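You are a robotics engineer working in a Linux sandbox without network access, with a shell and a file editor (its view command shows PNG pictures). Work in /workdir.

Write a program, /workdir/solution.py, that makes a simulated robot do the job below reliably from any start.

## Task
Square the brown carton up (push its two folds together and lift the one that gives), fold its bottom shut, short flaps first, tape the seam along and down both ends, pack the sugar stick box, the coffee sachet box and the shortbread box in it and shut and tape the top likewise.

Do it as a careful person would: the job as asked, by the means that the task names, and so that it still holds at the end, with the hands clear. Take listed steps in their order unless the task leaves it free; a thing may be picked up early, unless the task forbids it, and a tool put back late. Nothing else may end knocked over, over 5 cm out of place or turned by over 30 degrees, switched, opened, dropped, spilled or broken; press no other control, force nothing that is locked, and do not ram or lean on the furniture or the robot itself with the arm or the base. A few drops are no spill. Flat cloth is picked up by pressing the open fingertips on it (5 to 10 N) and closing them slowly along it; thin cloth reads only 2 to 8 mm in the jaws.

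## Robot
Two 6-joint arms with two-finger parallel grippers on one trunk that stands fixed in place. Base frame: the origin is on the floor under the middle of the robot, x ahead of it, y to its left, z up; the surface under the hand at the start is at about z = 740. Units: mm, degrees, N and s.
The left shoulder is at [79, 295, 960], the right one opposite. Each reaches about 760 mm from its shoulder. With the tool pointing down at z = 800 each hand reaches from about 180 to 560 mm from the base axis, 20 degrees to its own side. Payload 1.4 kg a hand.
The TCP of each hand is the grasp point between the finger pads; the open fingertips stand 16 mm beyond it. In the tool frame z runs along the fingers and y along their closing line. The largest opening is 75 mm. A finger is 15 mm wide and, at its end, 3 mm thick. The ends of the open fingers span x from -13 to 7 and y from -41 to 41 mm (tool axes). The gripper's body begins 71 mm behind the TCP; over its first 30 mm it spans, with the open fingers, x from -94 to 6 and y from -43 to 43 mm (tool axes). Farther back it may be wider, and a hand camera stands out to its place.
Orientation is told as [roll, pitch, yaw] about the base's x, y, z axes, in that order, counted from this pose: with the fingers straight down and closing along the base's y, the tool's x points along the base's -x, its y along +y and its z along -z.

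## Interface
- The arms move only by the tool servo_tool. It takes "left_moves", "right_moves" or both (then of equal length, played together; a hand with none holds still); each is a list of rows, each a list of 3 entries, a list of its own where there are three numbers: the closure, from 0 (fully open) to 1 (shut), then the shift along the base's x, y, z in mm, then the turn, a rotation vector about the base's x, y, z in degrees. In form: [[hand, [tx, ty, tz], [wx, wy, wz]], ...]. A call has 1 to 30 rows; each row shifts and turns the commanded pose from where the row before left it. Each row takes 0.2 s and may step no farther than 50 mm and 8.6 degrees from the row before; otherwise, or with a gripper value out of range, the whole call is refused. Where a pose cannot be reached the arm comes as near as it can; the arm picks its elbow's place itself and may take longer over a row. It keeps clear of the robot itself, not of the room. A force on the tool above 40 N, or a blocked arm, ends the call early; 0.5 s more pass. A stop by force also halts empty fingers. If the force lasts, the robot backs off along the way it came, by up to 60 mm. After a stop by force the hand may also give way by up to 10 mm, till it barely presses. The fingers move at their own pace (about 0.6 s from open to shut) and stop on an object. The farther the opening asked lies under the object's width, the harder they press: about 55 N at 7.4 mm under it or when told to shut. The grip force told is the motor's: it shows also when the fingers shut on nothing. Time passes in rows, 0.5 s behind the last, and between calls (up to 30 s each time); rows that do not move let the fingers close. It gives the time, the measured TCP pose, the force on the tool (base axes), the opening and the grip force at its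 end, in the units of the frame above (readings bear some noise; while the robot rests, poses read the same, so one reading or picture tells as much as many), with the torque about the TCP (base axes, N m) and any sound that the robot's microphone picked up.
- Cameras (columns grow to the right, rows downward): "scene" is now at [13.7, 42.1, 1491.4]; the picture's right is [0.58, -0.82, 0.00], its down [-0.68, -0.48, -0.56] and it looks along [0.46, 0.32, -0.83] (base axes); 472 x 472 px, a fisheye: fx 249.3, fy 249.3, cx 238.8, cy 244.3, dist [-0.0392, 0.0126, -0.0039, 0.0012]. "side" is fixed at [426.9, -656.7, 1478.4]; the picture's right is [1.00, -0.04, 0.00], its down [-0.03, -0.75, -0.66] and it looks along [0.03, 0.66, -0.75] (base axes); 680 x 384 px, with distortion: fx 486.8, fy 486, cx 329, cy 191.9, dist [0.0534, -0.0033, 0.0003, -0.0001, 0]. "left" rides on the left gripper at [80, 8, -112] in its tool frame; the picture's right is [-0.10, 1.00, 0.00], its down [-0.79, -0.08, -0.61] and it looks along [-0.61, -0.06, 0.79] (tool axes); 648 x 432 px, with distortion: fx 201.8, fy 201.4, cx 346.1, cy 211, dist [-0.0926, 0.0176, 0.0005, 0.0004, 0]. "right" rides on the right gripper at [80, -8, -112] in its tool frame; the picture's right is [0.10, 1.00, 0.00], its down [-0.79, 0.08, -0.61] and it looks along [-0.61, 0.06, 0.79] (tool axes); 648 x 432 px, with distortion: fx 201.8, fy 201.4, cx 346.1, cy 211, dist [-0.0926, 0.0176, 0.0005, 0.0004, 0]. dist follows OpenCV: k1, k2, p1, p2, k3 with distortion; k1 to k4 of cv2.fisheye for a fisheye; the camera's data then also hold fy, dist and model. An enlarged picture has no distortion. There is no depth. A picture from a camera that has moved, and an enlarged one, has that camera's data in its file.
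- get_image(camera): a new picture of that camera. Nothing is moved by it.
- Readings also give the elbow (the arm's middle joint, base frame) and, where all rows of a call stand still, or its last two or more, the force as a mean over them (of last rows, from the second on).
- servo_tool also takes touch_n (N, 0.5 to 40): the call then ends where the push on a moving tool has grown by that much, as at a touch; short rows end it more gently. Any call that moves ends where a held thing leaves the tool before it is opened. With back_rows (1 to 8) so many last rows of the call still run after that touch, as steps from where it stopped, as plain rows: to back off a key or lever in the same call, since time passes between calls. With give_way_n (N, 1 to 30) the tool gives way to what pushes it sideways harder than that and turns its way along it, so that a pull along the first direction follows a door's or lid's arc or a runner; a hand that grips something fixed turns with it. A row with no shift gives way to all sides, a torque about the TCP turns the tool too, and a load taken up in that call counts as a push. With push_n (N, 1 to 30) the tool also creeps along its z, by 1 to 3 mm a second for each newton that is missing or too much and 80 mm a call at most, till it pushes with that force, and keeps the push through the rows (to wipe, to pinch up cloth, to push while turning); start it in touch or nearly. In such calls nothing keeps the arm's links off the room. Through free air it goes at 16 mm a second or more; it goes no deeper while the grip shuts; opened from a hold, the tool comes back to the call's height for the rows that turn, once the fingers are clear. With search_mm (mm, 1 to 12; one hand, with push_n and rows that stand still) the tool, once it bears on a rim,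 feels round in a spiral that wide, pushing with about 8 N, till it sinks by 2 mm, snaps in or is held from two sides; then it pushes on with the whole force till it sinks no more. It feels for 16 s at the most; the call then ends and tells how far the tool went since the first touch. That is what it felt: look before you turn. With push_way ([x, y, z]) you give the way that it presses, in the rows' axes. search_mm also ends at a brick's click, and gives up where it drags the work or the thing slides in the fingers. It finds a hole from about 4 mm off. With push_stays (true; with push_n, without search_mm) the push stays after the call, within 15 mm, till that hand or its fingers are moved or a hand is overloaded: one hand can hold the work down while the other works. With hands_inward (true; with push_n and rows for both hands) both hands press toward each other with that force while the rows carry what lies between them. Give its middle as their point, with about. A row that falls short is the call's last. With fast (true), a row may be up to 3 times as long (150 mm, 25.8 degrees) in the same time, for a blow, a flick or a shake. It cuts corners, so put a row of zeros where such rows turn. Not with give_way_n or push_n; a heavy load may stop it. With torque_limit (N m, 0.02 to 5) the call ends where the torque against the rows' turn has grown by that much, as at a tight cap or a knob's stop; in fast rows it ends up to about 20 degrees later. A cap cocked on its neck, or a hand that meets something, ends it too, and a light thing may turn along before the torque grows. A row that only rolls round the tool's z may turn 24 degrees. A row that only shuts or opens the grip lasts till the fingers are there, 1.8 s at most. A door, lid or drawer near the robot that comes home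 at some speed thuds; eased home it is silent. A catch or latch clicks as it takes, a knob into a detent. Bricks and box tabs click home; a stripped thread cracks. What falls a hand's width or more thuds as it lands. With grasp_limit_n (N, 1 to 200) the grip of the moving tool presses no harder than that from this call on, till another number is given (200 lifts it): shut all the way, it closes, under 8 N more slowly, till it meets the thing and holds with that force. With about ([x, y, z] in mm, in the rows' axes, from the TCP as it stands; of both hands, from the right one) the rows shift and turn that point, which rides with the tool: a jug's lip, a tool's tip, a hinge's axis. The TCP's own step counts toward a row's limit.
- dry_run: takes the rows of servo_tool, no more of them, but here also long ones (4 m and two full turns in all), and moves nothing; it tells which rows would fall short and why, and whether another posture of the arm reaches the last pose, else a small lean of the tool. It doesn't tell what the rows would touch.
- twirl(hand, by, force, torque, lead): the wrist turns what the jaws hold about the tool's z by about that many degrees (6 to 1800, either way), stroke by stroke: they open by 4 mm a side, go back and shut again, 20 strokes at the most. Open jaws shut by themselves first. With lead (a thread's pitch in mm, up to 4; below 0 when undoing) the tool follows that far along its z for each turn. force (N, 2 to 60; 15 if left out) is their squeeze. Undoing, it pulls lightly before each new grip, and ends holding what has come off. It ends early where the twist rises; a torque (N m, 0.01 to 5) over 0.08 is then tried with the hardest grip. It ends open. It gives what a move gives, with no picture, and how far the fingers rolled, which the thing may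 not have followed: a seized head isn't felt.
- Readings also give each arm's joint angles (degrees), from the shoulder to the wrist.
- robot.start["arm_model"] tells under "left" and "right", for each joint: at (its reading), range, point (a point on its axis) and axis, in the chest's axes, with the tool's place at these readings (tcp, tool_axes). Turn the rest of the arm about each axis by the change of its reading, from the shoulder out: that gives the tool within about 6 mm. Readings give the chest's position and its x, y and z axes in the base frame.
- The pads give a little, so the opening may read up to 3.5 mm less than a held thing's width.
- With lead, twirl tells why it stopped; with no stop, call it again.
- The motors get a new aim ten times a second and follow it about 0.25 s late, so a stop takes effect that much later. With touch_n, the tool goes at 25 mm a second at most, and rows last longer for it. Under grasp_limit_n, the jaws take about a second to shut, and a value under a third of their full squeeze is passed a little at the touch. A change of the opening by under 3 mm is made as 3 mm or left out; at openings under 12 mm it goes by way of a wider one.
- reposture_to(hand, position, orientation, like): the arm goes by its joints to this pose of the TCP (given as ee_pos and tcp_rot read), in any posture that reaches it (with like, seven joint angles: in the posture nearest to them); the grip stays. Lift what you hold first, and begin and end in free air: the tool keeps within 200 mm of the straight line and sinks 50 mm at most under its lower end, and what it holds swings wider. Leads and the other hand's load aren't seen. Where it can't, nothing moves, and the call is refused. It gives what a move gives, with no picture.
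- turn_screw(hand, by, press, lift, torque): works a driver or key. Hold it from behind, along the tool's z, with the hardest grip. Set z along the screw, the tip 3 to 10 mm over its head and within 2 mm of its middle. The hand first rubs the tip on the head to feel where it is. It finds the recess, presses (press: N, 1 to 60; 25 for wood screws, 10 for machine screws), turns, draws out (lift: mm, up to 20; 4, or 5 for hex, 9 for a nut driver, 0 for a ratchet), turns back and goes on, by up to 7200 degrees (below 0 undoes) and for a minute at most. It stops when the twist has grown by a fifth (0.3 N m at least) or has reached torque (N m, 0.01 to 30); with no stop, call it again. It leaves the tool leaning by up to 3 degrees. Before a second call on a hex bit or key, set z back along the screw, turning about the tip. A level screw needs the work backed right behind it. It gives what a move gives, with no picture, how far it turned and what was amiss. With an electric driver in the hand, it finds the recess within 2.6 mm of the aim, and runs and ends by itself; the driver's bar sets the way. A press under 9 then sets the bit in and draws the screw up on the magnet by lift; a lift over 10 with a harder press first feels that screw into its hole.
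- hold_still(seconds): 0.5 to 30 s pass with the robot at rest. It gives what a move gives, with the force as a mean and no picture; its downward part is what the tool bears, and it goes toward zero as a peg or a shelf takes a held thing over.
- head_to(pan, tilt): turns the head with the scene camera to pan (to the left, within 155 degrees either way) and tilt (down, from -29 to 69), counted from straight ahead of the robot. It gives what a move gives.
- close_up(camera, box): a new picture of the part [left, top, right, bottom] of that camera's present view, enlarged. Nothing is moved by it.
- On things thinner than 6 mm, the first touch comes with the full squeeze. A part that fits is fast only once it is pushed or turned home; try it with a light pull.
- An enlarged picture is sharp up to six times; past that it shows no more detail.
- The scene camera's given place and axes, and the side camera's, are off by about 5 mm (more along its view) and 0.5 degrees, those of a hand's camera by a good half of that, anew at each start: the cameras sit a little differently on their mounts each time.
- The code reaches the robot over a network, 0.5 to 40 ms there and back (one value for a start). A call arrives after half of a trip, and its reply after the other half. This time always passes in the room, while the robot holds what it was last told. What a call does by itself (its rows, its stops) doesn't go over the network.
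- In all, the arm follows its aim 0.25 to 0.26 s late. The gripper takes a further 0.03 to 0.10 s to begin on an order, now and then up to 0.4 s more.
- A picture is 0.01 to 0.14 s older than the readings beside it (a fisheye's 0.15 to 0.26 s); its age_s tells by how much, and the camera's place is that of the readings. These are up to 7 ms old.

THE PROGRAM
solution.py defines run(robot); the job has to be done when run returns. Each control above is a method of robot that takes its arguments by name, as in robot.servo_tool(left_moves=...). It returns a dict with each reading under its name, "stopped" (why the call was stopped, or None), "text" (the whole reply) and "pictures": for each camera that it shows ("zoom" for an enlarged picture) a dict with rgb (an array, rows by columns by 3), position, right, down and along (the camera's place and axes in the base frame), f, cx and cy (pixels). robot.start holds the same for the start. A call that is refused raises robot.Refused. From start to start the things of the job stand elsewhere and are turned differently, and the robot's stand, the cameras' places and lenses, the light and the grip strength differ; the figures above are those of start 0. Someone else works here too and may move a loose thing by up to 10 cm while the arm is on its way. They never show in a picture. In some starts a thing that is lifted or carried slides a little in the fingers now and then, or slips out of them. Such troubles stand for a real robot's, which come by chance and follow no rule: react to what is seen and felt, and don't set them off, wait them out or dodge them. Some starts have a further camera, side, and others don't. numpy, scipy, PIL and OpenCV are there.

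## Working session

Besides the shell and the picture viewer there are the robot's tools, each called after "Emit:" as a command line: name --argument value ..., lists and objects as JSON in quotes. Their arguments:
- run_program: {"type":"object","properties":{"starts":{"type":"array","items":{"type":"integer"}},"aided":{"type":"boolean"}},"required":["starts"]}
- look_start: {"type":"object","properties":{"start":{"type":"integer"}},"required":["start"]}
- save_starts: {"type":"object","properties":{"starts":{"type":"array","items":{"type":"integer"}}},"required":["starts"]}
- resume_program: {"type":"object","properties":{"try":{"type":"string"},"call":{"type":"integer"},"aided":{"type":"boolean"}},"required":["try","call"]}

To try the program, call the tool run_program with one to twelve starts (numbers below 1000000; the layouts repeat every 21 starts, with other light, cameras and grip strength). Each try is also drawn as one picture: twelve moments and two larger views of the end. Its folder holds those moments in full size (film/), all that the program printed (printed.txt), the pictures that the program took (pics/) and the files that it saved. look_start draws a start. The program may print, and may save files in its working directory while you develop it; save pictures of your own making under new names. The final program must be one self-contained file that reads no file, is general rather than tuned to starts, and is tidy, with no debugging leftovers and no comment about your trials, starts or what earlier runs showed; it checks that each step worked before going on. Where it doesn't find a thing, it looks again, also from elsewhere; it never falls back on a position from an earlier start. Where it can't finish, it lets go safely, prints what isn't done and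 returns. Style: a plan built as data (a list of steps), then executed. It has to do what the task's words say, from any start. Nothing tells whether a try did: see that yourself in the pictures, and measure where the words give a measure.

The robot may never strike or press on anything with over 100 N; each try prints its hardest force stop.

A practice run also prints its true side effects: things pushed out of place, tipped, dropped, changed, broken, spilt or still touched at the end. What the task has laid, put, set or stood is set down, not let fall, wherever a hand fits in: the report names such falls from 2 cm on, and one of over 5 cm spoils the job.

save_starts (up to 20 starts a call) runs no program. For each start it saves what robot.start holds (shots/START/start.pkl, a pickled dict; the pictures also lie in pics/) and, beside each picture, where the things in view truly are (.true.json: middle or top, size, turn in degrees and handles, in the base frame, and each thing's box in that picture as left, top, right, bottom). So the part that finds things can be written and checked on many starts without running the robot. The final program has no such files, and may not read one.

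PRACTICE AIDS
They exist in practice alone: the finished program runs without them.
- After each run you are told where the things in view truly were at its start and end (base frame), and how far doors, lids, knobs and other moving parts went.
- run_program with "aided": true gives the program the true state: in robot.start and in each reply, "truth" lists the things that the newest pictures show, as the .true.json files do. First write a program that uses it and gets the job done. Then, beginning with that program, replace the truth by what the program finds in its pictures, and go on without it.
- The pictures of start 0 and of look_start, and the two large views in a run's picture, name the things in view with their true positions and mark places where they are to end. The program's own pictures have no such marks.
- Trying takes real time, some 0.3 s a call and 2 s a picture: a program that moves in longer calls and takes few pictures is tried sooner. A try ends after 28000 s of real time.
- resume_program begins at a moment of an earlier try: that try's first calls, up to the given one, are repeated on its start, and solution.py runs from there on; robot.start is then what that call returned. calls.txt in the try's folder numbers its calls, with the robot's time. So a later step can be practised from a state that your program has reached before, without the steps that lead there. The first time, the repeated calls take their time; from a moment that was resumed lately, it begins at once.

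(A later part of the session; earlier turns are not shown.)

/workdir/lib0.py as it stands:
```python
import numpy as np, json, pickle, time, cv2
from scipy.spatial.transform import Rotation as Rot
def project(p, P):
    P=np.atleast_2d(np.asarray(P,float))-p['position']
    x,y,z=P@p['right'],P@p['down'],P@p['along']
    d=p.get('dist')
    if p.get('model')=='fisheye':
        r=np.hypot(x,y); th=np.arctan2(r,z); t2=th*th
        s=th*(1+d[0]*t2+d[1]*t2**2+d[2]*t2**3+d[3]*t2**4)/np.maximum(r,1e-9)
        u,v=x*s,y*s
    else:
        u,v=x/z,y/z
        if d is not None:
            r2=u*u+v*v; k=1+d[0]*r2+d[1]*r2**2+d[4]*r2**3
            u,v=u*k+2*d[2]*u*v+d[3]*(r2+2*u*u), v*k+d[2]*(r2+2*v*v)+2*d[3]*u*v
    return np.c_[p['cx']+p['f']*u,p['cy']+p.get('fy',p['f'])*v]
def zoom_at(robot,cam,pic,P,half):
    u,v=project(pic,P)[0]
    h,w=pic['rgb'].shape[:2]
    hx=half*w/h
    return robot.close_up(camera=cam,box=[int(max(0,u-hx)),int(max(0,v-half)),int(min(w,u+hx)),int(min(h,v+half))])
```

```bash
cd /workdir && cat src/c_things.py src/f_run.py src/dev_hook.py build.py pr.sh
```

```text
# ---------------------------------------------------------------- the goods and the tape gun

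GOODS = {'sugar stick box': (125, 52, 36), 'coffee sachet box': (115, 54, 40), 'shortbread box': (135, 50, 34)}
GOODS_WEIGHT = 2.2
GUN_SIZE = np.array([307, 125, 58.0])
GUN_GRIP, GUN_ROLL, GUN_ROLLER, GUN_MASS = np.array([[-45, -19, 0], [37, 9.5, 0], [141.5, -50.5, 0], [30, 0, -3]])
GUN_WEIGHT, ROLLER_RADIUS = 4.0, 12.0
GUN_BALLS = np.array([(37 + 26 * c, 9.5 + 26 * s, 0, 32) for c, s in map(cos_sin, range(0, 360, 60))]
                     + [(u, -19, 0, 17) for u in (-138, -108, -78)] + [(130, -40, 0, 28), (100, -30, 0, 30)])
FROM_BEHIND = rot(Y, -40) @ DOWN
FROM_AHEAD = rot(Y, -15) @ pointing(-Z, X)


def on_table(x, y, yaw, size):
    return Box(np.array([x, y, TABLE + size[2] / 2]), rot(Z, yaw), np.array(size, float))


def place_of(box):
    return [*box.centre[:2], heading(box.axes[:, 0])]


def gun_outline(centre, axes):
    """The roll, the tape from it round the roller, and the handle."""
    def drum(u, v, radius):
        return np.array([[u + radius * c, v + radius * s, w] for c, s in map(cos_sin, range(0, 360, 18)) for w in (-24, 24)])

    handle = Box(np.array([-88, -19, 0]), np.eye(3), np.array([130, 20, 28]))
    return [centre + part @ axes.T for part in (drum(*GUN_ROLL[:2], 53), np.r_[drum(*GUN_ROLLER[:2], 12), drum(48, -42, 1)], handle.points())]


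def gun_grasp(gun, hold):
    return Pose(gun.centre + gun.axes @ GUN_GRIP, gun.axes @ hold)


def in_hand(points, hold):
    """Points of the gun in the axes of the hand that holds it."""
    return (points - GUN_GRIP) @ hold


def hanging(draw, lean):
    """The gun's axes, roller down, with its handle leaning toward the way it is drawn."""
    c, s = cos_sin(lean)
    u, v = -Z * c - draw * s, Z * s - draw * c
    return np.c_[u, v, np.cross(u, v)]


def run(robot):
    job = Job(robot)
    for name, step, *arguments in PLAN:
        try:
            step(job, *arguments)
        except Trouble as trouble:
            print(f'Could not {name}: {trouble}')
            return
# ======== development only
import sys,pickle,warnings,types,traceback
warnings.simplefilter('ignore'); np.set_printoptions(precision=1,suppress=True,linewidth=200)
sys.path.insert(0,'/workdir')
from lib0 import project as _project
EDGE=dict(enumerate([(250,735),(260,520),(200,600),(245,530),(295,440),(330,530),(240,600),(210,620),(340,470),(205,500),(265,550),(225,520),(300,520),(205,600),(340,540),(270,500),(270,500),(200,520),(230,600),(215,600),(270,460)]))
import builtins
LOG=open('log.txt','w')
def print(*a,**k): builtins.print(*a,file=LOG,flush=True)
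D=types.SimpleNamespace(n=0,T={},job=None,looks=[],states={},start=None)
def note(reply):
    for t in reply.get('truth',[]): D.T[t['name'].replace('brown carton ','')]=dict(t,n=D.n)
def true_carton(guess=None):
    T=D.T; g=lambda k:np.array(T[k]['centre'],float)
    if not all(k in T for k in ('back wall','brown carton','back top flap','back bottom flap')): return None
    C=(g('back wall')+g('brown carton'))/2
    d=g('back wall')-g('brown carton'); t=np.array(T['back wall']['axis'],float); corner=180-T['back wall']['now']
    if 'back top flap' in T and 'back bottom flap' in T: t=unit(np.array(T['back top flap']['pivot'])-T['back bottom flap']['pivot'])
    a=np.array(T['back top flap']['axis'],float) if 'back top flap' in T else a
    a=unit(a)*np.sign(a@toward(-65)); yaw=heading(a); floored=guess.floored if guess else False
    end='top' if floored else 'bottom'; t=unit(g('back '+end+' flap') if 0 else np.array(T['back '+end+' flap']['pivot'])-g('back wall'))
    tip=np.degrees(np.arctan2(-t@np.cross(Z,a),t[2])); n=np.cross(t,a)
    if (g('back wall')-g('brown carton'))@n<0: d=-d
    if abs(corner-90)>1.5 and (d@a>0)!=(corner<90): corner=180-corner
    flaps={}
    for k in SIDES:
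        f=T.get(f'{k} {end} flap')
        if f and (k=='front' or k+' wall' in T):
            v=g(k+' wall' if k!='front' else 'brown carton')-C
            if k in('left','right'): side='right' if v@a>0 else 'left'
            else: side='back' if v@n>0 else 'front'
            flaps[side]=f['now']
    c=Carton(C[0],C[1],yaw,tip,corner,floored,dict(dict.fromkeys(SIDES,0.),**flaps)); c.z=C[2]; c.roll=np.degrees(np.arcsin(a[2])); return c
def cstr(c):
    if c is None: return '?'
    return f"({c.x:.0f},{c.y:.0f}) yaw {c.yaw:.0f}"+(f" tip {c.tip:.0f}" if abs(c.tip)>1.5 else '')+(f" roll {c.roll:.0f}" if abs(getattr(c,'roll',0))>1.5 else '')+(f" dz {c.z-c.centre[2]:.0f}" if abs(getattr(c,'z',c.centre[2])-c.centre[2])>3 else '')+(f" al {c.corner:.0f}" if abs(c.corner-90)>2.5 else '')+' '+' '.join(f'{k[0]}{v:.0f}' for k,v in c.flaps.items() if abs(v)>1.5)
def true_box(name,size):
    t=D.T[name]; return on_table(*t['centre'][:2],t['yaw'],size)
def record(kind,pic,guess):
    b=D.job.body; D.looks.append(dict(kind=kind,n=D.n,pic={k:v for k,v in pic.items() if k!='rgb'},png=cv2.imencode('.png',pic['rgb'])[1],truth={k:v for k,v in D.T.items() if v['n']==D.n},guess=plain(guess),reading={k:v for k,v in b.reading.items() if k not in('pictures','truth','text')},load=[a.load for a in b.arms],step=D.step))
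def plain(x):
    if isinstance(x,dict): return {k:plain(v) for k,v in x.items()}
    if isinstance(x,list): return [plain(v) for v in x]
    if hasattr(x,'__dataclass_fields__'): return ('__',type(x).__name__,{k:plain(getattr(x,k)) for k in x.__dataclass_fields__})
    return x
def unplain(x):
    if isinstance(x,dict): return {k:unplain(v) for k,v in x.items()}
    if isinstance(x,list): return [unplain(v) for v in x]
    if isinstance(x,tuple) and len(x)==3 and isinstance(x[0],str) and x[0]=='__': return globals()[x[1]](**unplain(x[2]))
    return x
#EYES
def fresh(k): return D.T.get(k,{}).get('n',-9)>=D.n-1
_look=Eyes.look
def look(s,points):
    v=_look(s,points); f=sys._getframe(1); kind=f.f_code.co_name; L=f.f_locals
    record(kind,D.last['pictures']['zoom'],[L.get(k) for k in ('point','axes','height')] if kind=='roller' else L.get('guess',L.get('guesses'))); D.looks[-1].update(mount=s.mount,wood=s.wood,anywhere=L.get('anywhere')); return v
Eyes.look=look
def spy(name,report):
    f=getattr(Eyes,name)
    def g(s,*a):
        r=f(s,*a); D.looks[-1]['result']=plain(r)
        try: t='NOT SEEN' if r is None and name!='calibrate' else report(s,r,*a)
        except Exception as e: t=f'? {e!r}'
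        if t: print('   see',D.n,name,t)
        return r
    setattr(Eyes,name,g)
def rep_carton(s,c,g,any):
    t=true_carton(g); moved=g and (np.hypot(c.x-g.x,c.y-g.y)>40 or c.tip!=g.tip)
    if t is None or not fresh('back wall'): return f'moved {cstr(g)} -> {cstr(c)}' if moved else ''
    e=np.array([c.x-t.x,c.y-t.y,c.yaw-t.yaw,c.corner-t.corner])
    if moved or (abs(e)>[6,6,3,8]).any() or abs(c.tip-t.tip)>20: return f'{"moved "+cstr(g)+" -> " if moved else ""}{cstr(c)} TRUE {cstr(t)}'
def berr(b,k,per): return np.r_[b.centre[:2]-D.T[k]['centre'][:2],wrapped(heading(b.axes[:,0])-D.T[k]['yaw'],per)]
def rep_goods(s,G,g,any):
    return ' '.join(f'{k[:3]} {berr(b,k,180)}' for k,b in G.items() if fresh(k) and abs(berr(b,k,180)).max()>6)+' '.join(f' {k[:3]} moved {(b.centre-g[k].centre)[:2]}' for k,b in G.items() if g[k] and np.linalg.norm(b.centre-g[k].centre)>25)
def rep_gun(s,b,g,any):
    k='red tape gun'; return (f'err {berr(b,k,360)}' if fresh(k) and abs(berr(b,k,360)).max()>6 else '')+(f' moved {(b.centre-g.centre)[:2]}' if g and np.linalg.norm(b.centre-g.centre)>30 else '')
def rep_roller(s,r,hand,point,axes,h):
    A=D.job.carton.axes; out=f'seen-read {(r[0]-point)@A} turn {turn_between(axes,r[1])@A}'
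    if fresh('red tape gun'): P,G=true_gun(axes); out+=f' err {(r[0]-P)@A}'
    return out
spy('carton',rep_carton); spy('goods',rep_goods); spy('gun',rep_gun); spy('roller',rep_roller); spy('calibrate',lambda s,r:f'{s.mount[:3]} {s.mount[3:].round(2).tolist()}')
spy('room',lambda s,r:f'{r.front} {r.left} {[(f.centre[:2],f.size[1]) for f in r.fixtures]}')
def true_gun(axes):
    t=D.T['red tape gun']; c=np.array(t['centre'],float); d=unit(c-np.array(t['handles'][0]))
    from scipy.optimize import least_squares
    def res(w):
        G=turned(w)@axes; v=G[:,1] if abs(G[2,1])<abs(G[2,0]) else G[:,0]
        return np.r_[(G@unit([94,18,0])-d)*57,np.degrees(np.arccos(G[2,2]))-t['tilt'],w*[.05,.05,.5]]
    G=turned(least_squares(res,np.zeros(3)).x)@axes; return c+G@GUN_ROLLER,G
def roller_str(job):
    b=job.body; m=b.measured(b.right); spot,hold=job.gun_in_hand; c=true_carton(job.carton); out=f" rol{((m.p+m.R@spot-c.on_top())@c.axes).round()}"
    if 'look' in OPT:
        job.eyes.look(m.p+m.R@spot+lattice(2)*250); P,G=true_gun(m.R@hold.T); out+=f" true{((P-c.on_top())@c.axes).round()} turn{(turn_between(m.R@hold.T,G)@c.axes).round()}"
    if OPT.get('look')=='2' and (m.p+m.R@spot-c.on_top())@c.a>30:
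        if not hasattr(D,'side'): D.side=b.call('get_image',camera='side')['pictures']['side']
        u,v=_project(D.side,c.on_top(110))[0]; b.call('close_up',camera='side',box=[int(u-57),int(v-40),int(u+57),int(v+40)])
    return out
_call=Body.call
def call(s,name,**k):
    D.n+=1; r=D.last=_call(s,name,**k); note(r); return r
Body.call=call
_play=Body.play
def play(s,*a):
    r=_play(s,*a)
    if r[0]: print('  stop',D.n,r[0][:110])
    return r
Body.play=play
_move=Body.move
def move(s,paths,**k):
    f=sys._getframe(1); names=[]
    while f:
        if f.f_code.co_name not in('go','move','travel','run','<module>') and f.f_code.co_filename==move.__code__.co_filename: names.append(f'{f.f_code.co_name}:{f.f_lineno}')
        f=f.f_back
    s.sounds0=len(s.sounds)
    try: _move(s,paths,**k)
    except Trouble as e: print('  !!',D.n,names[:2],str(e)[:60]); raise
    if any(n.split(':')[0] in OPT.get('v','').split(',') for n in names) and 'park' not in str(names):
        print('  ',D.n,names[0].split(':')[0][:9],cstr(true_carton(D.job.carton)),*[f'e{a.side[0]}{(s.measured(a).p-a.pose.p).round()}' for a in paths],s.sounds[s.sounds0:].replace('heard:',''),roller_str(D.job) if 'tape_seam' in str(names) and s.right in paths else '',tip_str(D.job,list(paths)[0]) if 'push_flap' in names[0] else '')
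Body.move=move
def tip_str(job,arm):
    c=true_carton(job.carton); side='front' if 'long' in D.step else arm.side; f=c.flap(side); m=job.body.measured(arm); P=m.p+m.R@TIP-f.hinge; an=c.flaps[side]
    return f"tip r{P@f.along(an):.0f} h{P@f.outward(an):.0f} n{P@c.n:.0f}"
def post_mortem(job):
    b=job.body; P=job.carton.centre if job.carton else [450,-100,800]
    for cam,h in (('scene',90),('side',150)):
        try:
            u,v=_project(b.call('get_image',camera=cam)['pictures'][cam],P)[0]; b.call('close_up',camera=cam,box=[int(max(u-h,0)),int(max(v-h*.8,0)),int(u+h),int(min(v+h*.8,384))])
        except Exception as e: print('no',cam)
def run(robot):
    try: run1(robot)
    finally:
        pickle.dump(D.looks,open('looks.pkl','wb')); LOG.close(); L=open('log.txt').read().split('\n')
        builtins.print(*[l[:150] for l in L if l[:1] in 'FT!' and l][-4:],'|',*[l[:60] for l in L if l[:1].isdigit()][-1:],'| stops',sum(l.startswith('  stop') for l in L))
def run1(robot):
    note(robot.start); job=D.job=Job(robot); first=0; D.n=0; D.step=''
    if 'resume' in OPT:
        tr,n=OPT['resume'].split(':'); S=pickle.load(open(f'/workdir/runs/{tr}/states.pkl','rb')); D.states={k:v for k,v in S.items() if k<=int(n)}; st=unplain(S[int(n)]); D.n=int(n); first=st['next']; D.T=dict(st['T'],**D.T)
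        job.__dict__.update(st['job']); job.eyes.__dict__.update(st['eyes'])
        for a,x in zip(job.body.arms,st['arms']): a.__dict__.update(x)
    for i,(name,step,*arguments) in list(enumerate(PLAN))[first:int(OPT.get('upto',99))]:
        D.step=name
        try: step(job,*arguments)
        except Trouble as trouble:
            print(f'FAILED {name}: {trouble} |',D.n,cstr(true_carton(job.carton))); post_mortem(job); return
        except Exception: traceback.print_exc(file=LOG); return
        c=true_carton(job.carton); extra=''
        if name.startswith('pack') and c: t=D.T[arguments[0]]; extra=f"{(np.array(t['centre'])-c.centre)@c.axes} yaw {wrapped(t['yaw']-c.yaw,180):.0f} tilt {t['tilt']}"
        print(f'{i} #{D.n} t={job.body.reading["time_s"]:.0f} {name}:',cstr(c),extra,job.body.sounds.replace('heard:','').replace(', ',' ') if 'tape_seam' not in OPT.get('v','') else ''); job.body.sounds=''
        D.states[D.n]=plain(dict(next=i+1,T=dict(D.T),job={k:v for k,v in job.__dict__.items() if k not in('body','left','right','go','move','eyes')},eyes={k:v for k,v in job.eyes.__dict__.items() if k!='body'},arms=[dict(a.__dict__) for a in job.body.arms]))
        pickle.dump(D.states,open('states.pkl','wb'))
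import sys
parts=['a_geom','b_arms','c_things','d_eyes','e_job']
def source(extra=()):
    import os
    return ''.join(open(f'/workdir/src/{p}.py').read() for p in parts+list(extra) if os.path.exists(f'/workdir/src/{p}.py'))
if __name__=='__main__':
    # build.py final | build.py dev [k=v ...]
    if sys.argv[1]=='final': s=source(['f_run'])
    else: s=source(['f_run'])+'\n\nOPT='+repr(dict(a.split('=',1) for a in sys.argv[2:]))+'\n'+open('/workdir/src/dev_hook.py').read()
    open('/workdir/solution.py','w').write(s)
    for a in sys.argv[2:]:
        if a.startswith('exp='): open('/workdir/solution.py','a').write('\n'+open(a[4:]).read())
#!/bin/bash
# pr.sh [prefix] : log of the newest run(s)
for d in $(ls -d runs/${1:-$(ls runs | tail -1)}*); do echo "== $d"; cut -c1-190 $d/log.txt | sed 's/  */ /g;s/\. / /g;s/\.\]/]/g;s/\[ /[/g'; done
```

```bash
cd /workdir && sed -n 1,380p src/e_job.py
```

```text
# ---------------------------------------------------------------- the job

def close_to(pose, other, distance=10.0, angle=5.0):
    return np.linalg.norm(pose.p - other.p) < distance and np.linalg.norm(turn_between(pose.R, other.R)) < angle


def wedge(carton, pitch, lean):
    """Fingers coming down from over the carton's left end, closing across it."""
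    return rot(carton.a, pitch) @ rot(carton.n, -lean) @ pointing(-Z, -carton.a)


def on_left_flap(carton, angle, force=0.0, gap=0.0):
    radius, pitch, lean, swing = lookup(angle, [(30, 69, 16, 38, 16), (60, 65, 14, 38, 12), (90, 62, 8, 35, 5), (120, 64, 2, 30, 0), (150, 70, 0, 26, 0)])
    return pressing(carton.flap('left'), angle, radius, 0 * Z, rot(Z, swing) @ wedge(carton, pitch, lean), force, gap, 0.75)


def on_right_flap(carton, angle, force=0.0, gap=0.0):
    direction, tilt, roll = lookup(angle, [(10, 78, 26, -62), (98, 100, 18, -75)])
    return pressing(carton.flap('right'), angle, 62, 46 * carton.n, tilted(carton.yaw + direction, tilt, roll), force, gap)


def on_front_flap(carton, angle, force=0.0, gap=0.0):
    return pressing(carton.flap('front'), angle, np.interp(angle, (30, 90), (66, 58)), 60 * carton.a, tilted(carton.yaw + 115, 42), force, gap)


def on_back_flap(carton, angle, force=0.0, gap=0.0):
    """Open jaws, the farther finger on the back flap and the nearer one over the front flap."""
    flap, radius, spot = carton.flap('back'), np.interp(angle, (30, 90), (62, 48)), np.array([0, 38, 14.0])
    point = flap.hinge - 75 * carton.a + radius * flap.along(angle) + (4 + gap) * flap.outward(angle)
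    return placed(point, wedge(carton, 0, 52), spot, OPEN).pushing(-flap.outward(angle) * force * 72 / radius, spot)


def over_both_flaps(carton):
    return placed(carton.on_top(-75, 0, 7), wedge(carton, -4, 42), grip=OPEN)


def by_long_flap(carton, side, angle=0.0):
    return pinching(carton.flap(side), angle, -103 * carton.a, 68 * carton.a, 65)


def by_handle(carton, angle=0.0):
    """The grasp on the back flap by which the open carton is held and carried."""
    return pinching(carton.flap('back'), angle, -30 * carton.a, 55 * carton.a, 66)


def by_right_flap(carton, angle=0.0):
    return pinching(carton.flap('right'), angle, 0 * Z, 35 * carton.n)


def box_grasp(box, way, lean):
    """Jaws across a box, the fingers leaning along it, one way or the other."""
    along = way * box.axes[:, 0]
    R = rot(np.cross(Z, along), -lean) @ pointing(-Z, -along)
    return Pose(box.centre + (box.size[2] / 2 - 8) * Z - 8 * along, R, OPEN)


def dragging(arm, point, force=0 * Z):
    """One fingertip of the parted jaws on top of a thing, the arm stretched as need be."""
    R, spot = tilted(heading(point - arm.base), 25, -55 * arm.sign), TIP + [0, 17 * arm.sign, 0]
    return arm.eased(placed(point, R, spot, 0.6), spot, 12).pushing(force, spot)


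STATION = Carton(440.0, -80.0, -42.0)
FACING = -8
PACKING_LEAN = 22
# where each box goes: across the carton, height over its floor, and how far the hand leans off the wall
PACKING = {'sugar stick box': (37, 0, 8), 'coffee sachet box': (-33, 0, -7), 'shortbread box': (-30, 40, -4)}


class Job:
    def __init__(self, robot):
        self.body = Body(robot)
        self.left, self.right = self.body.arms
        self.go, self.move = self.body.go, self.body.move
        self.eyes = Eyes(self.body)
        self.carton = self.gun = self.gun_home = self.gun_in_hand = self.room = None
        self.goods, self.packed = {}, {}
        self.offset = self.trim = 0 * Z

    # ------------------------------------------------------------ looking and getting there

    def obstacles(self):
        things = [self.gun, *self.goods.values(), *(self.room.fixtures if self.room else [])]
        return [box for box in things if box is not None] + (self.carton.panels() if self.carton else [])

    def travel(self, arm, goal):
        self.body.travel(arm, goal, self.obstacles())

    def park(self, *arms):
        for arm in arms or self.body.arms:
            goal = Pose(np.array([260, -520.0 * arm.sign, 980]), tilted(-25 * arm.sign, 25), OPEN)
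            if not close_to(arm.pose, goal):
                self.travel(arm, goal)

    def idle(self, arm):
        return not arm.pose.wrench.any() and not (arm.aim.grip == SHUT and self.body.opening(arm) > 1.2)

    def search(self, what, see, known):
        """What a look finds. Failing that, look all over the table and from elsewhere, idle hands out of the way."""
        thing = see(not known)
        for pan in (FACING, FACING + 25, FACING - 25):
            if thing is not None:
                return thing
            for arm in filter(self.idle, self.body.arms):
                self.park(arm)
            self.eyes.face(pan)
            thing = see(True)
            if pan != FACING:
                self.eyes.face(FACING)
        if thing is None:
            raise Trouble(f'the {what} is not to be seen')
        return thing

    def see_carton(self):
        self.carton = self.search('carton', partial(self.eyes.carton, self.carton), self.carton)
        return self.carton

    def see_gun(self):
        self.gun = self.search('tape gun', partial(self.eyes.gun, self.gun), self.gun)
        return self.gun

    def see_goods(self):
        guesses = {name: self.goods.get(name) for name in GOODS if name not in self.packed}
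        self.goods = self.search(' or '.join(guesses), partial(self.eyes.goods, guesses), all(guesses.values()))
        return self.goods

    def approach(self, see, poses):
        """Bring hands to their poses by a thing, and follow it if it has been moved meanwhile."""
        for _ in range(5):
            thing = see()
            behind = {arm: pose for arm, pose in poses(thing).items() if not close_to(arm.pose, pose, 15, 7)}
            if not behind:
                return thing
            for arm, pose in behind.items():
                self.travel(arm, pose)
        raise Trouble('the thing does not stay in its place')

    def together(self, stages, **options):
        """Lead both hands through stages, each of which has a pose for either."""
        self.move({arm: [stage[arm] for stage in stages] for arm in self.body.arms}, **options)

    def settle(self, arm, pose):
        """Correct the aim until the hand has really got to a pose; gives the correction."""
        shift = np.zeros(3)
        for _ in range(3):
            self.go(arm, pose.shifted(shift), step=12)
            error = pose.p - self.body.measured(arm).p
            if np.linalg.norm(error) < 4:
                break
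            if np.linalg.norm(error) > 30:
                raise Trouble(f'the {arm.side} hand is held back')
            shift = shift + error
        return shift

    # ------------------------------------------------------------ holding flaps

    def shut_on_flap(self, arm, *path):
        try:
            self.go(arm, *path, grasp_limit_n=200)
        except Slipped:
            self.go(arm, path[-1], step=10)
        if not 1.2 < self.body.opening(arm) < 6:
            raise Trouble(f'the {arm.side} hand has not got the flap (jaws at {self.body.opening(arm)} mm)')

    def take_flap(self, arm, pose):
        self.go(arm, pose.backed(70).gripping(OPEN), pose.gripping(OPEN))
        self.shut_on_flap(arm, pose.gripping(HALF), pose)

    def leave_flap(self, arm, back=80):
        pose = arm.pose.relaxed().gripping(0.55)
        self.go(arm, arm.pose.relaxed(), pose, pose, pose.backed(back))

    def bend(self, arm, grasp, start, end):
        self.go(arm, *[grasp(angle) for angle in np.linspace(start, end, 6)[1:]], turn=4.5)

    def crease(self, side, start):
        """Bend the long flap in the left hand so far in, and for so long, that it stays half shut."""
        grasp = partial(by_long_flap, self.carton, side)
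        self.bend(self.left, grasp, start, 66)
        self.body.wait(10)
        self.bend(self.left, grasp, 66, 38)
        self.carton.flaps[side] = 37.0
        self.leave_flap(self.left, 75)

    def push_flap(self, arm, touch, start, end):
        """Push a flap over as hard as it takes, while the other hand holds the carton against the push."""
        base = self.body.arms[arm is self.left]
        holding, shift, extra = base.pose, 0 * Z, 0.0
        rest = self.body.measured(base).p
        self.go(arm, touch(start, 0, 4), step=8)
        for angle in np.linspace(start, end, round((end - start) / 12) + 1):
            for _ in range(3):
                pose = touch(angle, np.interp(angle - start, (0, 12 + start / 2, 45, 120), (3.5, 8.5, 8.5, 5)) + extra)
                against = holding.pushing(pose.wrench[:3] * [-.85, -.85, 0], holding.R.T @ (pose.p + pose.R @ TIP - holding.p))
                self.move({arm: [pose.shifted(shift)], base: [against]}, step=10)
                lag = pose.p - self.body.measured(arm).p + self.body.measured(base).p - rest
                if np.linalg.norm(lag) > 35:
                    raise Trouble('the flap is stuck')
                push = unit(pose.wrench[:3])
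                behind = lag @ push
                extra = np.clip(extra + behind / 6, -2, 5) if angle > start else 0.0
                shift = 0.8 * shift + 0.5 * (lag - behind * push)
                if behind < 8:
                    break
        self.go(base, holding)

    # ------------------------------------------------------------ steps

    def survey(self):
        self.park()
        self.eyes.face(FACING)
        self.eyes.learn_wood()
        self.eyes.calibrate()
        self.room = self.eyes.room()
        self.see_carton()
        self.see_goods()
        self.gun_home = self.see_gun()

    def best_grasp(self, box, leans, others):
        """The way and lean at which the left hand takes a box best, or None."""
        left, rated = self.left, []
        for way, lean in ((way, lean) for lean in leans for way in (1, -1)):
            pose = box_grasp(box, way, lean)
            reach = min(left.margin(pose.shifted(height * Z)) for height in (0, 70))
            if reach > 6:
                room = left.clearance([left.joints(pose)], OPEN, others, np.array([[0, 0, 0, 0]]))[0]
                rated.append((min(reach, 20) + 3 * min(room, 6) - abs(lean - PACKING_LEAN) / 10, room, way, lean))
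        return max(rated)[2:] if rated and max(rated)[1] > -6 else None

    def others(self, name):
        return [box for box in self.obstacles() if box is not self.goods[name]]

    def squaring_place(self):
        """The nearest place of the flat carton at which both hands have room to square it up."""
        carton, nearest = self.carton, max(415, self.room.front + 100)
        return replace(carton, x=np.clip(carton.x, nearest, 450),
                       y=np.clip(carton.y, -240, -195), yaw=np.clip(carton.yaw, -80, -76))

    def work_space(self):
        """Boxes that cover the table where the carton is going to be handled."""
        carton, boxes = self.carton, []
        if carton.corner < 60:
            place = self.squaring_place()
            stages = [carton.between(place, k) for k in (0, .5, 1)]
            boxes = [on_table(stage.x, stage.y, stage.yaw, (LENGTH + WIDTH + 20, 290, 100)) for stage in stages]
            boxes.append(on_table(*place.at(-LENGTH)[:2], place.yaw, (90, 110, 100)))
            carton = place.standing_at(place.at(-WIDTH / 2 - 14))
        stages = [carton.between(STATION, k) for k in (0, .5, 1)]
        return boxes + [on_table(stage.x, stage.y, stage.yaw, (LENGTH + 50, 280, 100)) for stage in stages]

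    def well_placed(self, box, others):
        return (min(space.distance(box.points(4)).min() for space in self.work_space()) > 0
                and self.best_grasp(box, [PACKING_LEAN], others) is not None)

    def free_places(self, name):
        """Places for a box where it is out of the way and easy to take, the nearest first."""
        box, others, places = self.goods[name], self.others(name), []
        for x in np.arange(self.room.front + 50, 600, 25):
            for y in np.arange(100, self.room.left - 50, 25):
                for yaw in (0, -45, -90, 45):
                    place = on_table(x, y, yaw, box.size)
                    roomy = on_table(x, y, yaw, box.size + [30, 75, 0]).points(5)
                    corners = place.points()
                    if (corners[:, 0].min() > self.room.front + 20 and corners[:, 1].max() < self.room.left - 20
                            and all(other.distance(roomy).min() > 0 for other in others)):
                        places.append(place)
        places.sort(key=lambda place: np.linalg.norm(place.centre - box.centre))
        return (place for place in places if self.well_placed(replace(place, size=place.size + [30, 30, 0]), others))

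    def take_box(self, name, leans):
        """Lift a box with the left hand; gives the way and lean of the grasp."""
        left = self.left

        def grasp(goods):
            choice = self.best_grasp(goods[name], leans, self.others(name))
            if choice is None:
                raise Trouble(f'the {name} cannot be taken where it is')
            return choice

        goods = self.approach(self.see_goods, lambda goods: {left: box_grasp(goods[name], *grasp(goods)).shifted(70 * Z)})
        box, choice = goods[name], grasp(goods)
        pose = box_grasp(box, *choice)
        self.go(left, pose.shifted(45 * Z), pose, step=14)
        self.go(left, pose.gripping(SHUT), grasp_limit_n=18)
        if abs(self.body.opening(left) + 2 - box.size[1]) > 6:
            self.go(left, pose, pose, pose.shifted(70 * Z))
            raise Trouble(f'the left hand has not got the {name}')
        balls = box.centre + np.outer((-40, 0, 40), box.axes[:, 0])
        left.load = np.c_[(balls - pose.p) @ pose.R, [28] * 3]
        left.weight, left.mass_centre = GOODS_WEIGHT, left.load[1, :3]
        del self.goods[name]
        self.go(left, left.bearing(pose.gripping(SHUT).shifted(70 * Z)), step=15)
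        return choice

    def set_box_down(self, pose, width):
        left = self.left
        pose = pose.gripping(SHUT)
        above = left.eased(pose.shifted(45 * Z), spare=16)
        shift = self.settle(left, left.bearing(above))
        self.go(left, left.bearing(left.eased(pose.shifted(shift + 10 * Z))), pose.shifted(shift * [1, 1, 0] - 3 * Z), step=8)
        left.load, left.weight = np.zeros((0, 4)), 0.0
        pose = pose.gripping(1 - (width + 11) / JAWS)
        self.go(left, pose, pose, above.gripping(pose.grip), step=12)

    def carry_aside(self, name, place):
        left = self.left
        _, lean = self.take_box(name, (PACKING_LEAN, 30, 42, 6))
        poses = [box_grasp(place, way, lean) for way in (1, -1)]
        pose = max(poses, key=lambda pose: min(left.margin(pose), left.margin(pose.shifted(70 * Z))))
        self.travel(left, pose.gripping(SHUT).shifted(70 * Z))
        self.set_box_down(pose, place.size[1])
        self.goods[name] = place

    def drag_nearer(self, name):
        """Draw a box that is out of reach toward the left arm by a fingertip on its top."""
        def plan(goods):
            box, others, rated = goods[name], self.others(name), []
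            for arm in self.body.arms:
                for way in (1, -1):
                    start = box.centre + way * (box.size[0] / 2 - 26) * box.axes[:, 0] + box.size[2] / 2 * Z
                    if min(arm.margin(dragging(arm, start + height * Z)) for height in (0, 50)) < 6:
                        continue
                    for direction in heading(self.left.base - start) + np.arange(-75, 76, 15):
                        for length in (60, 110, 160):
                            end = start + length * toward(direction)
                            swept = on_table(*((start + end) / 2)[:2], direction, (length + 70, 70, 20)).points(6)
                            if arm.margin(dragging(arm, end)) > 6 and all(other.distance(swept).min() > 0 for other in others):
                                cost = max(np.linalg.norm((end - self.left.base)[:2]), 470) + length / 10
                                rated.append((cost - 20 * way * box.axes[:, 0] @ toward(direction), arm, start, end))
            if not rated:
                raise Trouble(f'the {name} is out of reach')
            return min(rated, key=lambda option: option[0])[1:]

        def waiting(goods):
            arm, start, _ = plan(goods)
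            return {arm: dragging(arm, start + 50 * Z)}

        arm, start, end = plan(self.approach(self.see_goods, waiting))
        pull = -8 * Z + 3 * unit(end - start)
        self.go(arm, dragging(arm, start + 8 * Z), dragging(arm, start, -8 * Z), step=9)
        self.go(arm, *[dragging(arm, start + (end - start) * k, pull) for k in (.05, .3, .6, 1)], step=12)
        self.go(arm, dragging(arm, end), dragging(arm, end + 50 * Z))

    def tidy_goods(self):
        """Move the goods that are in the carton's way or out of reach."""
        for _ in range(12):
            goods = self.see_goods()
            astray = [name for name, box in goods.items() if not self.well_placed(box, self.others(name))]
            if not astray:
                return
            astray.sort(key=lambda name: np.linalg.norm(goods[name].centre - self.left.base))
            name = next((name for name in astray if self.best_grasp(goods[name], (PACKING_LEAN, 30, 42, 6), self.others(name))), None)
            if name is None:
                self.drag_nearer(astray[0])
            else:
                place = next(self.free_places(name), None)
                if place is None:
                    raise Trouble(f'there is no room for the {name}')
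                self.carry_aside(name, place)
            self.park()
        raise Trouble('the goods are not ready')

    def pack(self, name):
        left, (across, height, roll) = self.left, PACKING[name]
        self.take_box(name, [PACKING_LEAN])
        carton = self.see_carton()
        size, R = GOODS[name], wedge(carton, 0, PACKING_LEAN)

        def over(u, n, t, roll=0.0):
            return left.eased(Pose(carton.at(u, n, t), rot(carton.a, roll) @ R), spare=12)

        depth = -SHORT_HINGE + BOARD / 2 + height + size[2] - 8 + abs(roll) * .45
        entry = [over(5, 0, 195), over(15, 0, 140), over(30, 0, 100), over(36, across * .5, depth + 65, roll * .5)]
        self.travel(left, entry[0])
        self.go(left, *map(left.bearing, entry[1:]), step=14)
        self.set_box_down(over(38, across, depth, roll), size[1])
        self.go(left, *[pose.gripping(left.pose.grip) for pose in entry[:0:-1]], over(5, 0, 175).gripping(left.pose.grip), step=16)
        self.packed[name] = True
```

```bash
cd /workdir && sed -n 381,740p src/e_job.py
```

```text
        self.park()

    def slide_carton(self):
        """Slide the flat carton to its place under a fingertip of each hand."""
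        def fingers(carton, height=0.0, press=0.0, goal=None):
            poses = {}
            for arm in self.body.arms:
                point = carton.at(120 * arm.sign) * [1, 1, 0]
                pull = 0 * Z if goal is None else goal.at(120 * arm.sign) * [1, 1, 0] - point
                poses[arm] = dragging(arm, point + (TABLE + 11 + height) * Z, 4.5 * pull / max(np.linalg.norm(pull), 10) - press * Z)
            return poses

        for _ in range(4):
            carton, place = self.see_carton(), self.squaring_place()
            if np.hypot(carton.x - place.x, carton.y - place.y) < 16 and abs(carton.yaw - place.yaw) < 4:
                return
            carton = self.approach(self.see_carton, lambda carton: fingers(carton, 40))
            place = self.squaring_place()
            beyond = carton.between(place, 2)
            self.together([fingers(carton, 8), fingers(carton, 0, 8)], step=9)
            self.together([fingers(carton.between(place, k), 0, 8, beyond) for k in np.linspace(0, 1, 6)], step=10)
            self.together([fingers(place, 0, 8), fingers(place), fingers(place, 40)], step=12)
            self.carton = place
        raise Trouble('the carton does not come to its place')

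    def square_up(self):
        """Push the two folds together, lift the one that gives, and crease the tube well past square."""
        left, right = self.left, self.right

        def hands(carton):
            """Where the left fold is to be pushed to, the finger that stops it there, and the one by the right fold."""
            a, away = carton.a, np.cross(Z, carton.a)
            reach = LENGTH / 2 + WIDTH / 2 * cos_sin(carton.corner)[0]
            stop = carton.at(-reach - 14) * [1, 1, 0] + TABLE * Z
            upright = pointing(-Z, -away)
            leaning = left.eased(touching(stop - 3 * a, -Z, rot(away, -32) @ upright), TIP, 14).R
            return stop, touching(stop - 3 * a, -Z, leaning), touching(stop + (2 * reach + 36) * a, -Z, rot(away, -4) @ upright)

        def waiting(carton):
            _, backing, lifter = hands(carton)
            return {left: backing.shifted(35 * Z), right: lifter.shifted(35 * Z)}

        carton = self.approach(self.see_carton, waiting)
        a, away = carton.a, np.cross(Z, carton.a)
        stop, backing, lifter = hands(carton)
        R = lifter.R
        self.move({left: [backing.shifted(8 * Z), backing.pushing(-4 * Z), backing.pushing(-14 * Z)],
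                   right: [lifter.shifted(8 * Z), lifter.pushing(-3 * Z)]}, step=8)
        backing = replace(backing, p=self.body.measured(left).p)
        lifter = lifter.shifted((self.body.measured(right).p - lifter.p) * Z)
        self.go(right, lifter.shifted(1.5 * Z), lifter.shifted(1.5 * Z - 31 * a).pushing(-4 * a), step=7)
        lifter = replace(lifter, p=self.body.measured(right).p * [1, 1, 0] + lifter.p * Z)
        spot = np.array([0, 5, 4.0])
        hinge = lifter.p + R @ spot - (WIDTH + 7) * a - 8.5 * Z
        for force, lift in ((12, 10), (18, 15), (23, 19), (26, 23), (26, 33)):
            self.move({left: [backing.pushing(0.7 * force * a - 14 * Z)] * 3,
                       right: [lifter.shifted(lift * Z).pushing(-force * a, spot)] * 3}, step=10)

        def fold(angle):
            c, s = cos_sin(angle)
            return hinge + WIDTH * (a * c + Z * s)

        def squeeze(angle):
            return np.interp(angle, (15, 30, 45, 60, 90), (21, 14, 9, 5.5, 2.5))

        def raising(angle):
            axes = rot(a, np.interp(angle, (30, 90), (0, 26))) @ R
            return placed(fold(angle) + 2 * Z, axes, spot).pushing(unit(stop - fold(angle)) * squeeze(angle), spot)

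        def raise_fold(angles):
            self.move({left: [backing.pushing(0.7 * squeeze(angle) * a - min(14, 4 + squeeze(angle)) * Z) for angle in angles],
                       right: [raising(angle) for angle in angles]}, step=12)

        def creasing(angle, share, down, side):
            axes = rot(a, 26 + 6 * share) @ rot(away, -41 * share + max(0, angle - 90) / 4) @ R
            contact = spot + share * np.array([0, 1, -6])
            place = fold(angle) + BOARD * cos_sin(angle)[1] * a + 2 * Z
            return placed(place, axes, contact).pushing(-side * cos_sin(angle)[1] * a - down * Z, contact)

        raise_fold(range(15, 46, 3))
        if (self.body.measured(right).p - right.pose.p) @ a > 16:
            self.go(right, *[placed(fold(angle) + 25 * a, R, spot) for angle in (45, 30, 15, 5)], step=12)
            raise Trouble('the fold did not give')
        raise_fold(range(50, 91, 5))
        self.go(right, *[creasing(90, k, 2 + 6 * k * k, 2.5) for k in np.linspace(.1, 1, 10)], step=10)
        self.go(left, backing.shifted(10 * Z - 12 * a), backing.shifted(100 * Z - 60 * a), step=15)
        self.carton = replace(carton, corner=135.0).standing_at(stop + (LENGTH / 2 - 60) * a)
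        self.park(left)
        self.go(right, *[creasing(angle, 1, 8, 2.5) for angle in np.linspace(90, 140, 10)], step=10)
        self.body.wait(20)
        self.go(right, *[creasing(angle, 1, 3.5, 1) for angle in np.linspace(140, 95, 8)], step=10)
        self.go(right, right.pose.relaxed().shifted(40 * a + 50 * Z), step=12)
        self.carton = replace(carton, corner=92.0).standing_at(stop + LENGTH / 2 * a)
        self.park(right)
        if not 72 < self.see_carton().corner < 112:
            raise Trouble('the carton does not stay square')

    def hook_flap(self):
        """Raise the lying carton's upper flap on one finger until the jaws can shut on it; gives the carton then."""
        left, hooked = self.left, 35.0

        def tipped(carton, by):
            """The carton tipped about its far edge, and drawn a little nearer."""
            c, s = cos_sin(by)
            shift = np.cross(Z, carton.a) * (carton.foot * (1 - c) + (WIDTH / 2 + BOARD) * s - by / 2)
            return replace(carton, tip=90 - by).standing_at(carton.centre + shift)

        def under(carton, by):
            R = by_handle(tipped(carton, hooked)).R
            return Pose(by_handle(tipped(carton, by)).p + np.interp(by, (0, hooked), (-12, JAWS / 2 - 4)) * R[:, 1], R, OPEN)

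        carton = self.approach(self.see_carton, lambda carton: {left: under(carton, 0).backed(75)})
        self.go(left, under(carton, 0).backed(70), *[under(carton, by) for by in np.linspace(0, hooked, 5)], step=14)
        pose = by_handle(tipped(carton, hooked))
        self.shut_on_flap(left, *[pose.shifted((1 - k) * (JAWS / 2 - 4) * pose.R[:, 1]).gripping(k) for k in np.linspace(.15, 1, 7)])
        return tipped(carton, hooked)

    def take_handle(self):
        carton = self.approach(self.see_carton, lambda carton: {self.left: by_handle(carton).backed(75).gripping(OPEN)})
        self.take_flap(self.left, by_handle(carton))
        return carton

    def stand_up(self):
        """Take the lying carton by its upper flap and stand it with that end up."""
        left, pose = self.left, by_handle(self.see_carton())
        start = self.take_handle() if min(left.margin(pose), left.margin(pose.backed(75))) > 6 else self.hook_flap()
        end = start.between(STATION, 1)
        path = [by_handle(start.between(end, k)).shifted(22 * min(1, 4 * k) * Z).pushing(1.2 * Z) for k in np.linspace(0, 1, 9)[1:]]
        self.go(left, *path, step=20, turn=4)
        self.go(left, by_handle(end), step=8)
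        self.leave_flap(left)
        self.carton = end
        self.park()
        if self.see_carton().tip:
            raise Trouble('the carton does not stand')

    def move_gun(self, goal):
        """Carry the gun low over the table to another place."""
        right = self.right
        gun = self.approach(self.see_gun, lambda gun: {right: gun_grasp(gun, FROM_BEHIND).backed(80).gripping(OPEN)})
        self.take_gun(gun, FROM_BEHIND)
        end = gun_grasp(goal, FROM_BEHIND)
        self.go(right, right.bearing(right.pose.shifted(15 * Z)), right.bearing(end.shifted(15 * Z)), end, turn=5)
        self.leave_gun(goal)

    def take_gun(self, gun, hold):
        right, pose = self.right, gun_grasp(gun, hold)
        self.go(right, pose.backed(70).gripping(OPEN), pose.gripping(OPEN))
        self.go(right, pose.gripping(HALF), pose, grasp_limit_n=200)
        if not 17 < self.body.opening(right) < 28:
            raise Trouble('the right hand has not got the gun')
        right.load = np.c_[in_hand(GUN_BALLS[:, :3], hold), GUN_BALLS[:, 3]]
        right.weight, right.mass_centre, self.gun = GUN_WEIGHT, in_hand(GUN_MASS, hold), None

    def leave_gun(self, place):
        right, pose = self.right, self.right.pose.relaxed().gripping(0.2)
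        self.go(right, pose, pose, pose.shifted(80 * Z))
        right.load, right.weight, self.gun = np.zeros((0, 4)), 0.0, place

    def gun_stand(self):
        return on_table(max(455, self.room.front + 145), -422, 55, GUN_SIZE)

    def lay_gun_ready(self):
        self.move_gun(self.gun_stand())
        self.park()

    def put_gun_back(self):
        self.move_gun(self.gun_home)
        self.park()

    def fold_left_flap(self):
        """Bring the carton to its place, and bend the left flap in so far that it stays shut."""
        left, right = self.left, self.right
        carton = self.carton = replace(self.take_handle().between(STATION, 1), corner=90.0)
        self.go(left, by_handle(carton, -4), step=10, turn=3)
        self.travel(right, by_right_flap(carton).backed(75).gripping(OPEN))
        self.take_flap(right, by_right_flap(carton))
        self.bend(right, lambda angle: by_right_flap(carton, angle), 0, 22)
        carton.flaps = dict(carton.flaps, right=22.0)
        self.leave_flap(left)
        self.travel(left, on_left_flap(carton, 0, 0, 35))
        carton.flaps['left'] = 146.0
        self.push_flap(left, partial(on_left_flap, carton), 0, 146)
        self.body.wait(15)
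        self.go(left, *[on_left_flap(carton, angle, 0, 4) for angle in np.linspace(146, 80, 5)],
                on_left_flap(carton, 60, 0, 30), on_left_flap(carton, 30, 0, 50), step=12)
        carton.flaps['left'] = 86.0

    def fold_right_flap(self):
        """Hold the right flap down until the front flap has come over it."""
        left, right, carton = self.left, self.right, self.carton
        self.travel(left, by_long_flap(carton, 'front').backed(75).gripping(OPEN))
        self.take_flap(left, by_long_flap(carton, 'front'))
        self.bend(right, lambda angle: by_right_flap(carton, angle), 22, 10)
        self.leave_flap(right, 60)
        carton.flaps['right'] = 10.0
        self.travel(right, on_right_flap(carton, 10, 0, 28))
        carton.flaps['right'] = 98.0
        self.push_flap(right, partial(on_right_flap, carton), 10, 98)
        self.body.wait(8)
        self.bend(left, lambda angle: by_long_flap(carton, 'front', angle), 0, 32)
        self.go(right, on_right_flap(carton, 90, 0, 4), right.eased(on_right_flap(carton, 90).shifted(85 * Z), TIP), step=15)
        carton.flaps['right'] = 86.0
        self.crease('front', 32)

    def fold_long_flaps(self):
        """Press the front flap down, then the back one; the left hand ends up holding both."""
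        left, right, carton = self.left, self.right, self.carton
        self.travel(left, by_long_flap(carton, 'back').backed(75).gripping(OPEN))
        self.take_flap(left, by_long_flap(carton, 'back'))
        self.travel(right, on_front_flap(carton, 36, 0, 30))
        carton.flaps['front'] = 90.0
        self.push_flap(right, partial(on_front_flap, carton), 36, 90)
        self.go(right, on_front_flap(carton, 90, 12), step=8)
        self.crease('back', 0)
        self.travel(left, on_back_flap(carton, 36, 0, 22))
        carton.flaps['back'] = 90.0
        self.go(left, *[on_back_flap(carton, *stage) for stage in ((38, 1), (55, 4), (72, 6), (90, 6))], step=8)
        self.go(left, left.firmly(over_both_flaps(carton), -Z))
        self.go(right, on_front_flap(carton, 80, 0, 20), on_front_flap(carton, 60, 0, 40), step=25)

    def roller(self, u, above, lean, force=0 * Z, across=0.0):
        """The right hand's pose that has the gun's roller at a place by the carton's top."""
        spot, hold = self.gun_in_hand
        pose = placed(self.carton.on_top(u, across, above) + self.offset + self.trim, hanging(-self.carton.a, lean) @ hold, spot)
        return self.right.bearing(pose).pushing(force, spot)

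    def draw(self, *stages, step=8):
        """Lead the roller through stages. Where it strays, trim the aim; where it bears on the carton, note the surface."""
        self.go(self.right, *[self.roller(*stage) for stage in stages], step=step)
        hand, pose = self.body.measured(self.right), self.right.pose
        error = pose.p - self.trim - hand.p + (pose.R - hand.R) @ self.gun_in_hand[0]
        if np.linalg.norm(error) > 35:
            raise Trouble('the tape gun is held back')
        push = unit(stages[-1][3]) if len(stages[-1]) > 3 else 0 * Z
        self.offset = self.offset - push * (error @ push)
        self.trim = self.trim + 0.8 * (error - push * (error @ push))
        return np.linalg.norm(error)

    def bring_roller(self, *stages):
        """Draw through the air, until the roller is really at the last stage."""
        for _ in range(4):
            if self.draw(*stages) < 3.5:
                return
            stages = stages[-1:]

    def lift_gun(self):
        """Take the gun, and find how it sits in the fingers by setting its roller on the top, off the seam."""
        right = self.right
        gun = self.approach(self.see_gun, lambda gun: {right: gun_grasp(gun, FROM_AHEAD).backed(80).gripping(OPEN)})
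        self.take_gun(gun, FROM_AHEAD)
        self.go(right, *[right.bearing(right.pose.shifted(height * Z)) for height in (40, 90)])
        self.gun_in_hand = in_hand(GUN_ROLLER, FROM_AHEAD), FROM_AHEAD
        self.offset = self.trim = 0 * Z
        self.travel(right, self.roller(85, 50, 12, across=-48))
        self.go(right, self.roller(85, 25, 12, across=-48), self.roller(85, 2, 12, -2 * Z, -48), step=7)
        self.body.wait(1)
        hand, (spot, hold) = self.body.measured(right), self.gun_in_hand
        seen = self.eyes.roller(hand, hand.p + hand.R @ spot, hand.R @ hold.T, self.see_carton().on_top(above=ROLLER_RADIUS)[2])
        if seen is None:
            raise Trouble('the roller is not to be seen on the carton')
        point, axes = seen
        self.gun_in_hand = hand.R.T @ (point - hand.p), axes.T @ hand.R
        self.go(right, self.roller(90, 35, 12, across=-40), self.roller(175, 35, 0), self.roller(170, -40, -22))

    def tape_seam(self):
        """Draw tape up the right end, along the seam and down the left end."""
        left, carton, draw = self.left, self.carton, self.draw
        a, n, end = carton.a, carton.n, LENGTH / 2 + BOARD + ROLLER_RADIUS
        self.bring_roller((end + 14, -46, -22))
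        draw((end, -46, -22), (end, -46, -22, -5 * a))
        draw((end, -20, -22, -5 * a), step=5)
        self.go(self.right, self.roller(end, 8, -22, -5 * a), self.roller(end, 24, -22, -4 * a), step=5)
        self.bring_roller((100, 30, -10), (100, 24, 18))
        draw((100, 8, 18), (100, 8, 18), (100, 12, 18, -2 * Z), (100, 12, 18, -6 * Z), step=5)
        draw((110, 12, 18, -6 * Z), step=4)
        draw((74, 12, 22, -6 * Z), (44, 12, 25, -6 * Z))
        lifted = over_both_flaps(carton)
        hold = placed(carton.on_top(-30, 68, 3), tilted(carton.yaw - 45, 52, -45))
        self.go(left, lifted.shifted(-35 * a), lifted.shifted(40 * n - 70 * a + 20 * Z).gripping(HALF),
                hold.shifted(70 * n - 60 * a + 35 * Z), hold.shifted(20 * n + 35 * Z), hold.shifted(15 * Z),
                left.firmly(hold, -Z), step=25)
        draw((-36, 12, 35, -6 * Z))
        draw((-114, 12, 48, -6 * Z))
        self.bring_roller((-116, 18, 50), (-end - 14, 20, 52))
        self.bring_roller((-end - 12, -14, 54))
        draw((-end, -14, 54), (-end, -14, 54, 5.2 * a))
        draw((-end, -32, 54, 5.2 * a), step=5)
        draw((-end, -50, 54, 5.2 * a), step=5)
        self.go(self.right, self.roller(-end, -50, 35, 3 * a), turn=3)
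        draw((-end - 30, -50, 35))
        self.go(left, hold.shifted(15 * Z), hold.shifted(70 * n - 60 * a + 35 * Z))
        self.park(left)

    def rest_gun(self):
        right, stand = self.right, self.gun_stand()
        pose = gun_grasp(stand, FROM_AHEAD)
        self.travel(right, pose.shifted(90 * Z))
        self.go(right, right.bearing(pose.shifted(25 * Z)), pose.shifted(2 * Z), step=15)
        self.leave_gun(stand)
        self.park()

    def lay_down(self):
        """Squeeze the taped carton by its ends and tip it over backward, its open end toward the robot."""
        left, right = self.left, self.right

        def squeezing(carton, back, height, force=0.0, gap=0.0):
            point = carton.at(0, back - 50) * [1, 1, 0] + (TABLE + height) * Z
            axes = {left: tilted(carton.yaw - 42, 62, 30), right: tilted(carton.yaw + 112, 60, 75)}
            return {arm: touching(point + arm.sign * (LENGTH / 2 + BOARD + gap) * carton.a, -arm.sign * carton.a, R)
                    .pushing(force * (Z / 15 - arm.sign * carton.a)) for arm, R in axes.items()}

        def follow(stages, step):
            self.together([squeezing(carton, *stage) for stage in stages], step=step)

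        carton = self.approach(self.see_carton, lambda carton: squeezing(carton, 0, 122, 0, 40))
        follow([(0, 122, 0, 4), (0, 122, 10)], 8)
        follow([(5, 175, 10), (15, 200, 10), (25, 200, 10), (35, 185, 10), (60, 135, 10)], 6)
        follow([(60, 138), (60, 148, 0, 40)], 8)
        middle = carton.at(0, 15)
        self.carton = Carton(middle[0], middle[1], carton.yaw, tip=90.0, floored=True)
        self.park()
        if self.see_carton().tip != 90:
            raise Trouble('the carton has not tipped over')


PLAN = [
    ('look round', Job.survey),
    ('set the goods ready', Job.tidy_goods),
    ('slide the carton into place', Job.slide_carton),
    ('square the carton up', Job.square_up),
    ('stand it bottom up', Job.stand_up),
    ('lay the tape gun ready', Job.lay_gun_ready),
    ('fold the left bottom flap', Job.fold_left_flap),
    ('fold the right bottom flap', Job.fold_right_flap),
    ('fold the long bottom flaps', Job.fold_long_flaps),
    ('take the tape gun', Job.lift_gun),
    ('tape the bottom', Job.tape_seam),
    ('lay the tape gun aside', Job.rest_gun),
    ('lay the carton down', Job.lay_down),
    ('stand it upright', Job.stand_up),
    *[(f'pack the {name}', Job.pack, name) for name in GOODS],
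    ('fold the left top flap', Job.fold_left_flap),
    ('fold the right top flap', Job.fold_right_flap),
    ('fold the long top flaps', Job.fold_long_flaps),
    ('take the tape gun again', Job.lift_gun),
    ('tape the top', Job.tape_seam),
    ('lay the tape gun down', Job.rest_gun),
    ('put the tape gun back', Job.put_gun_back),
]
```

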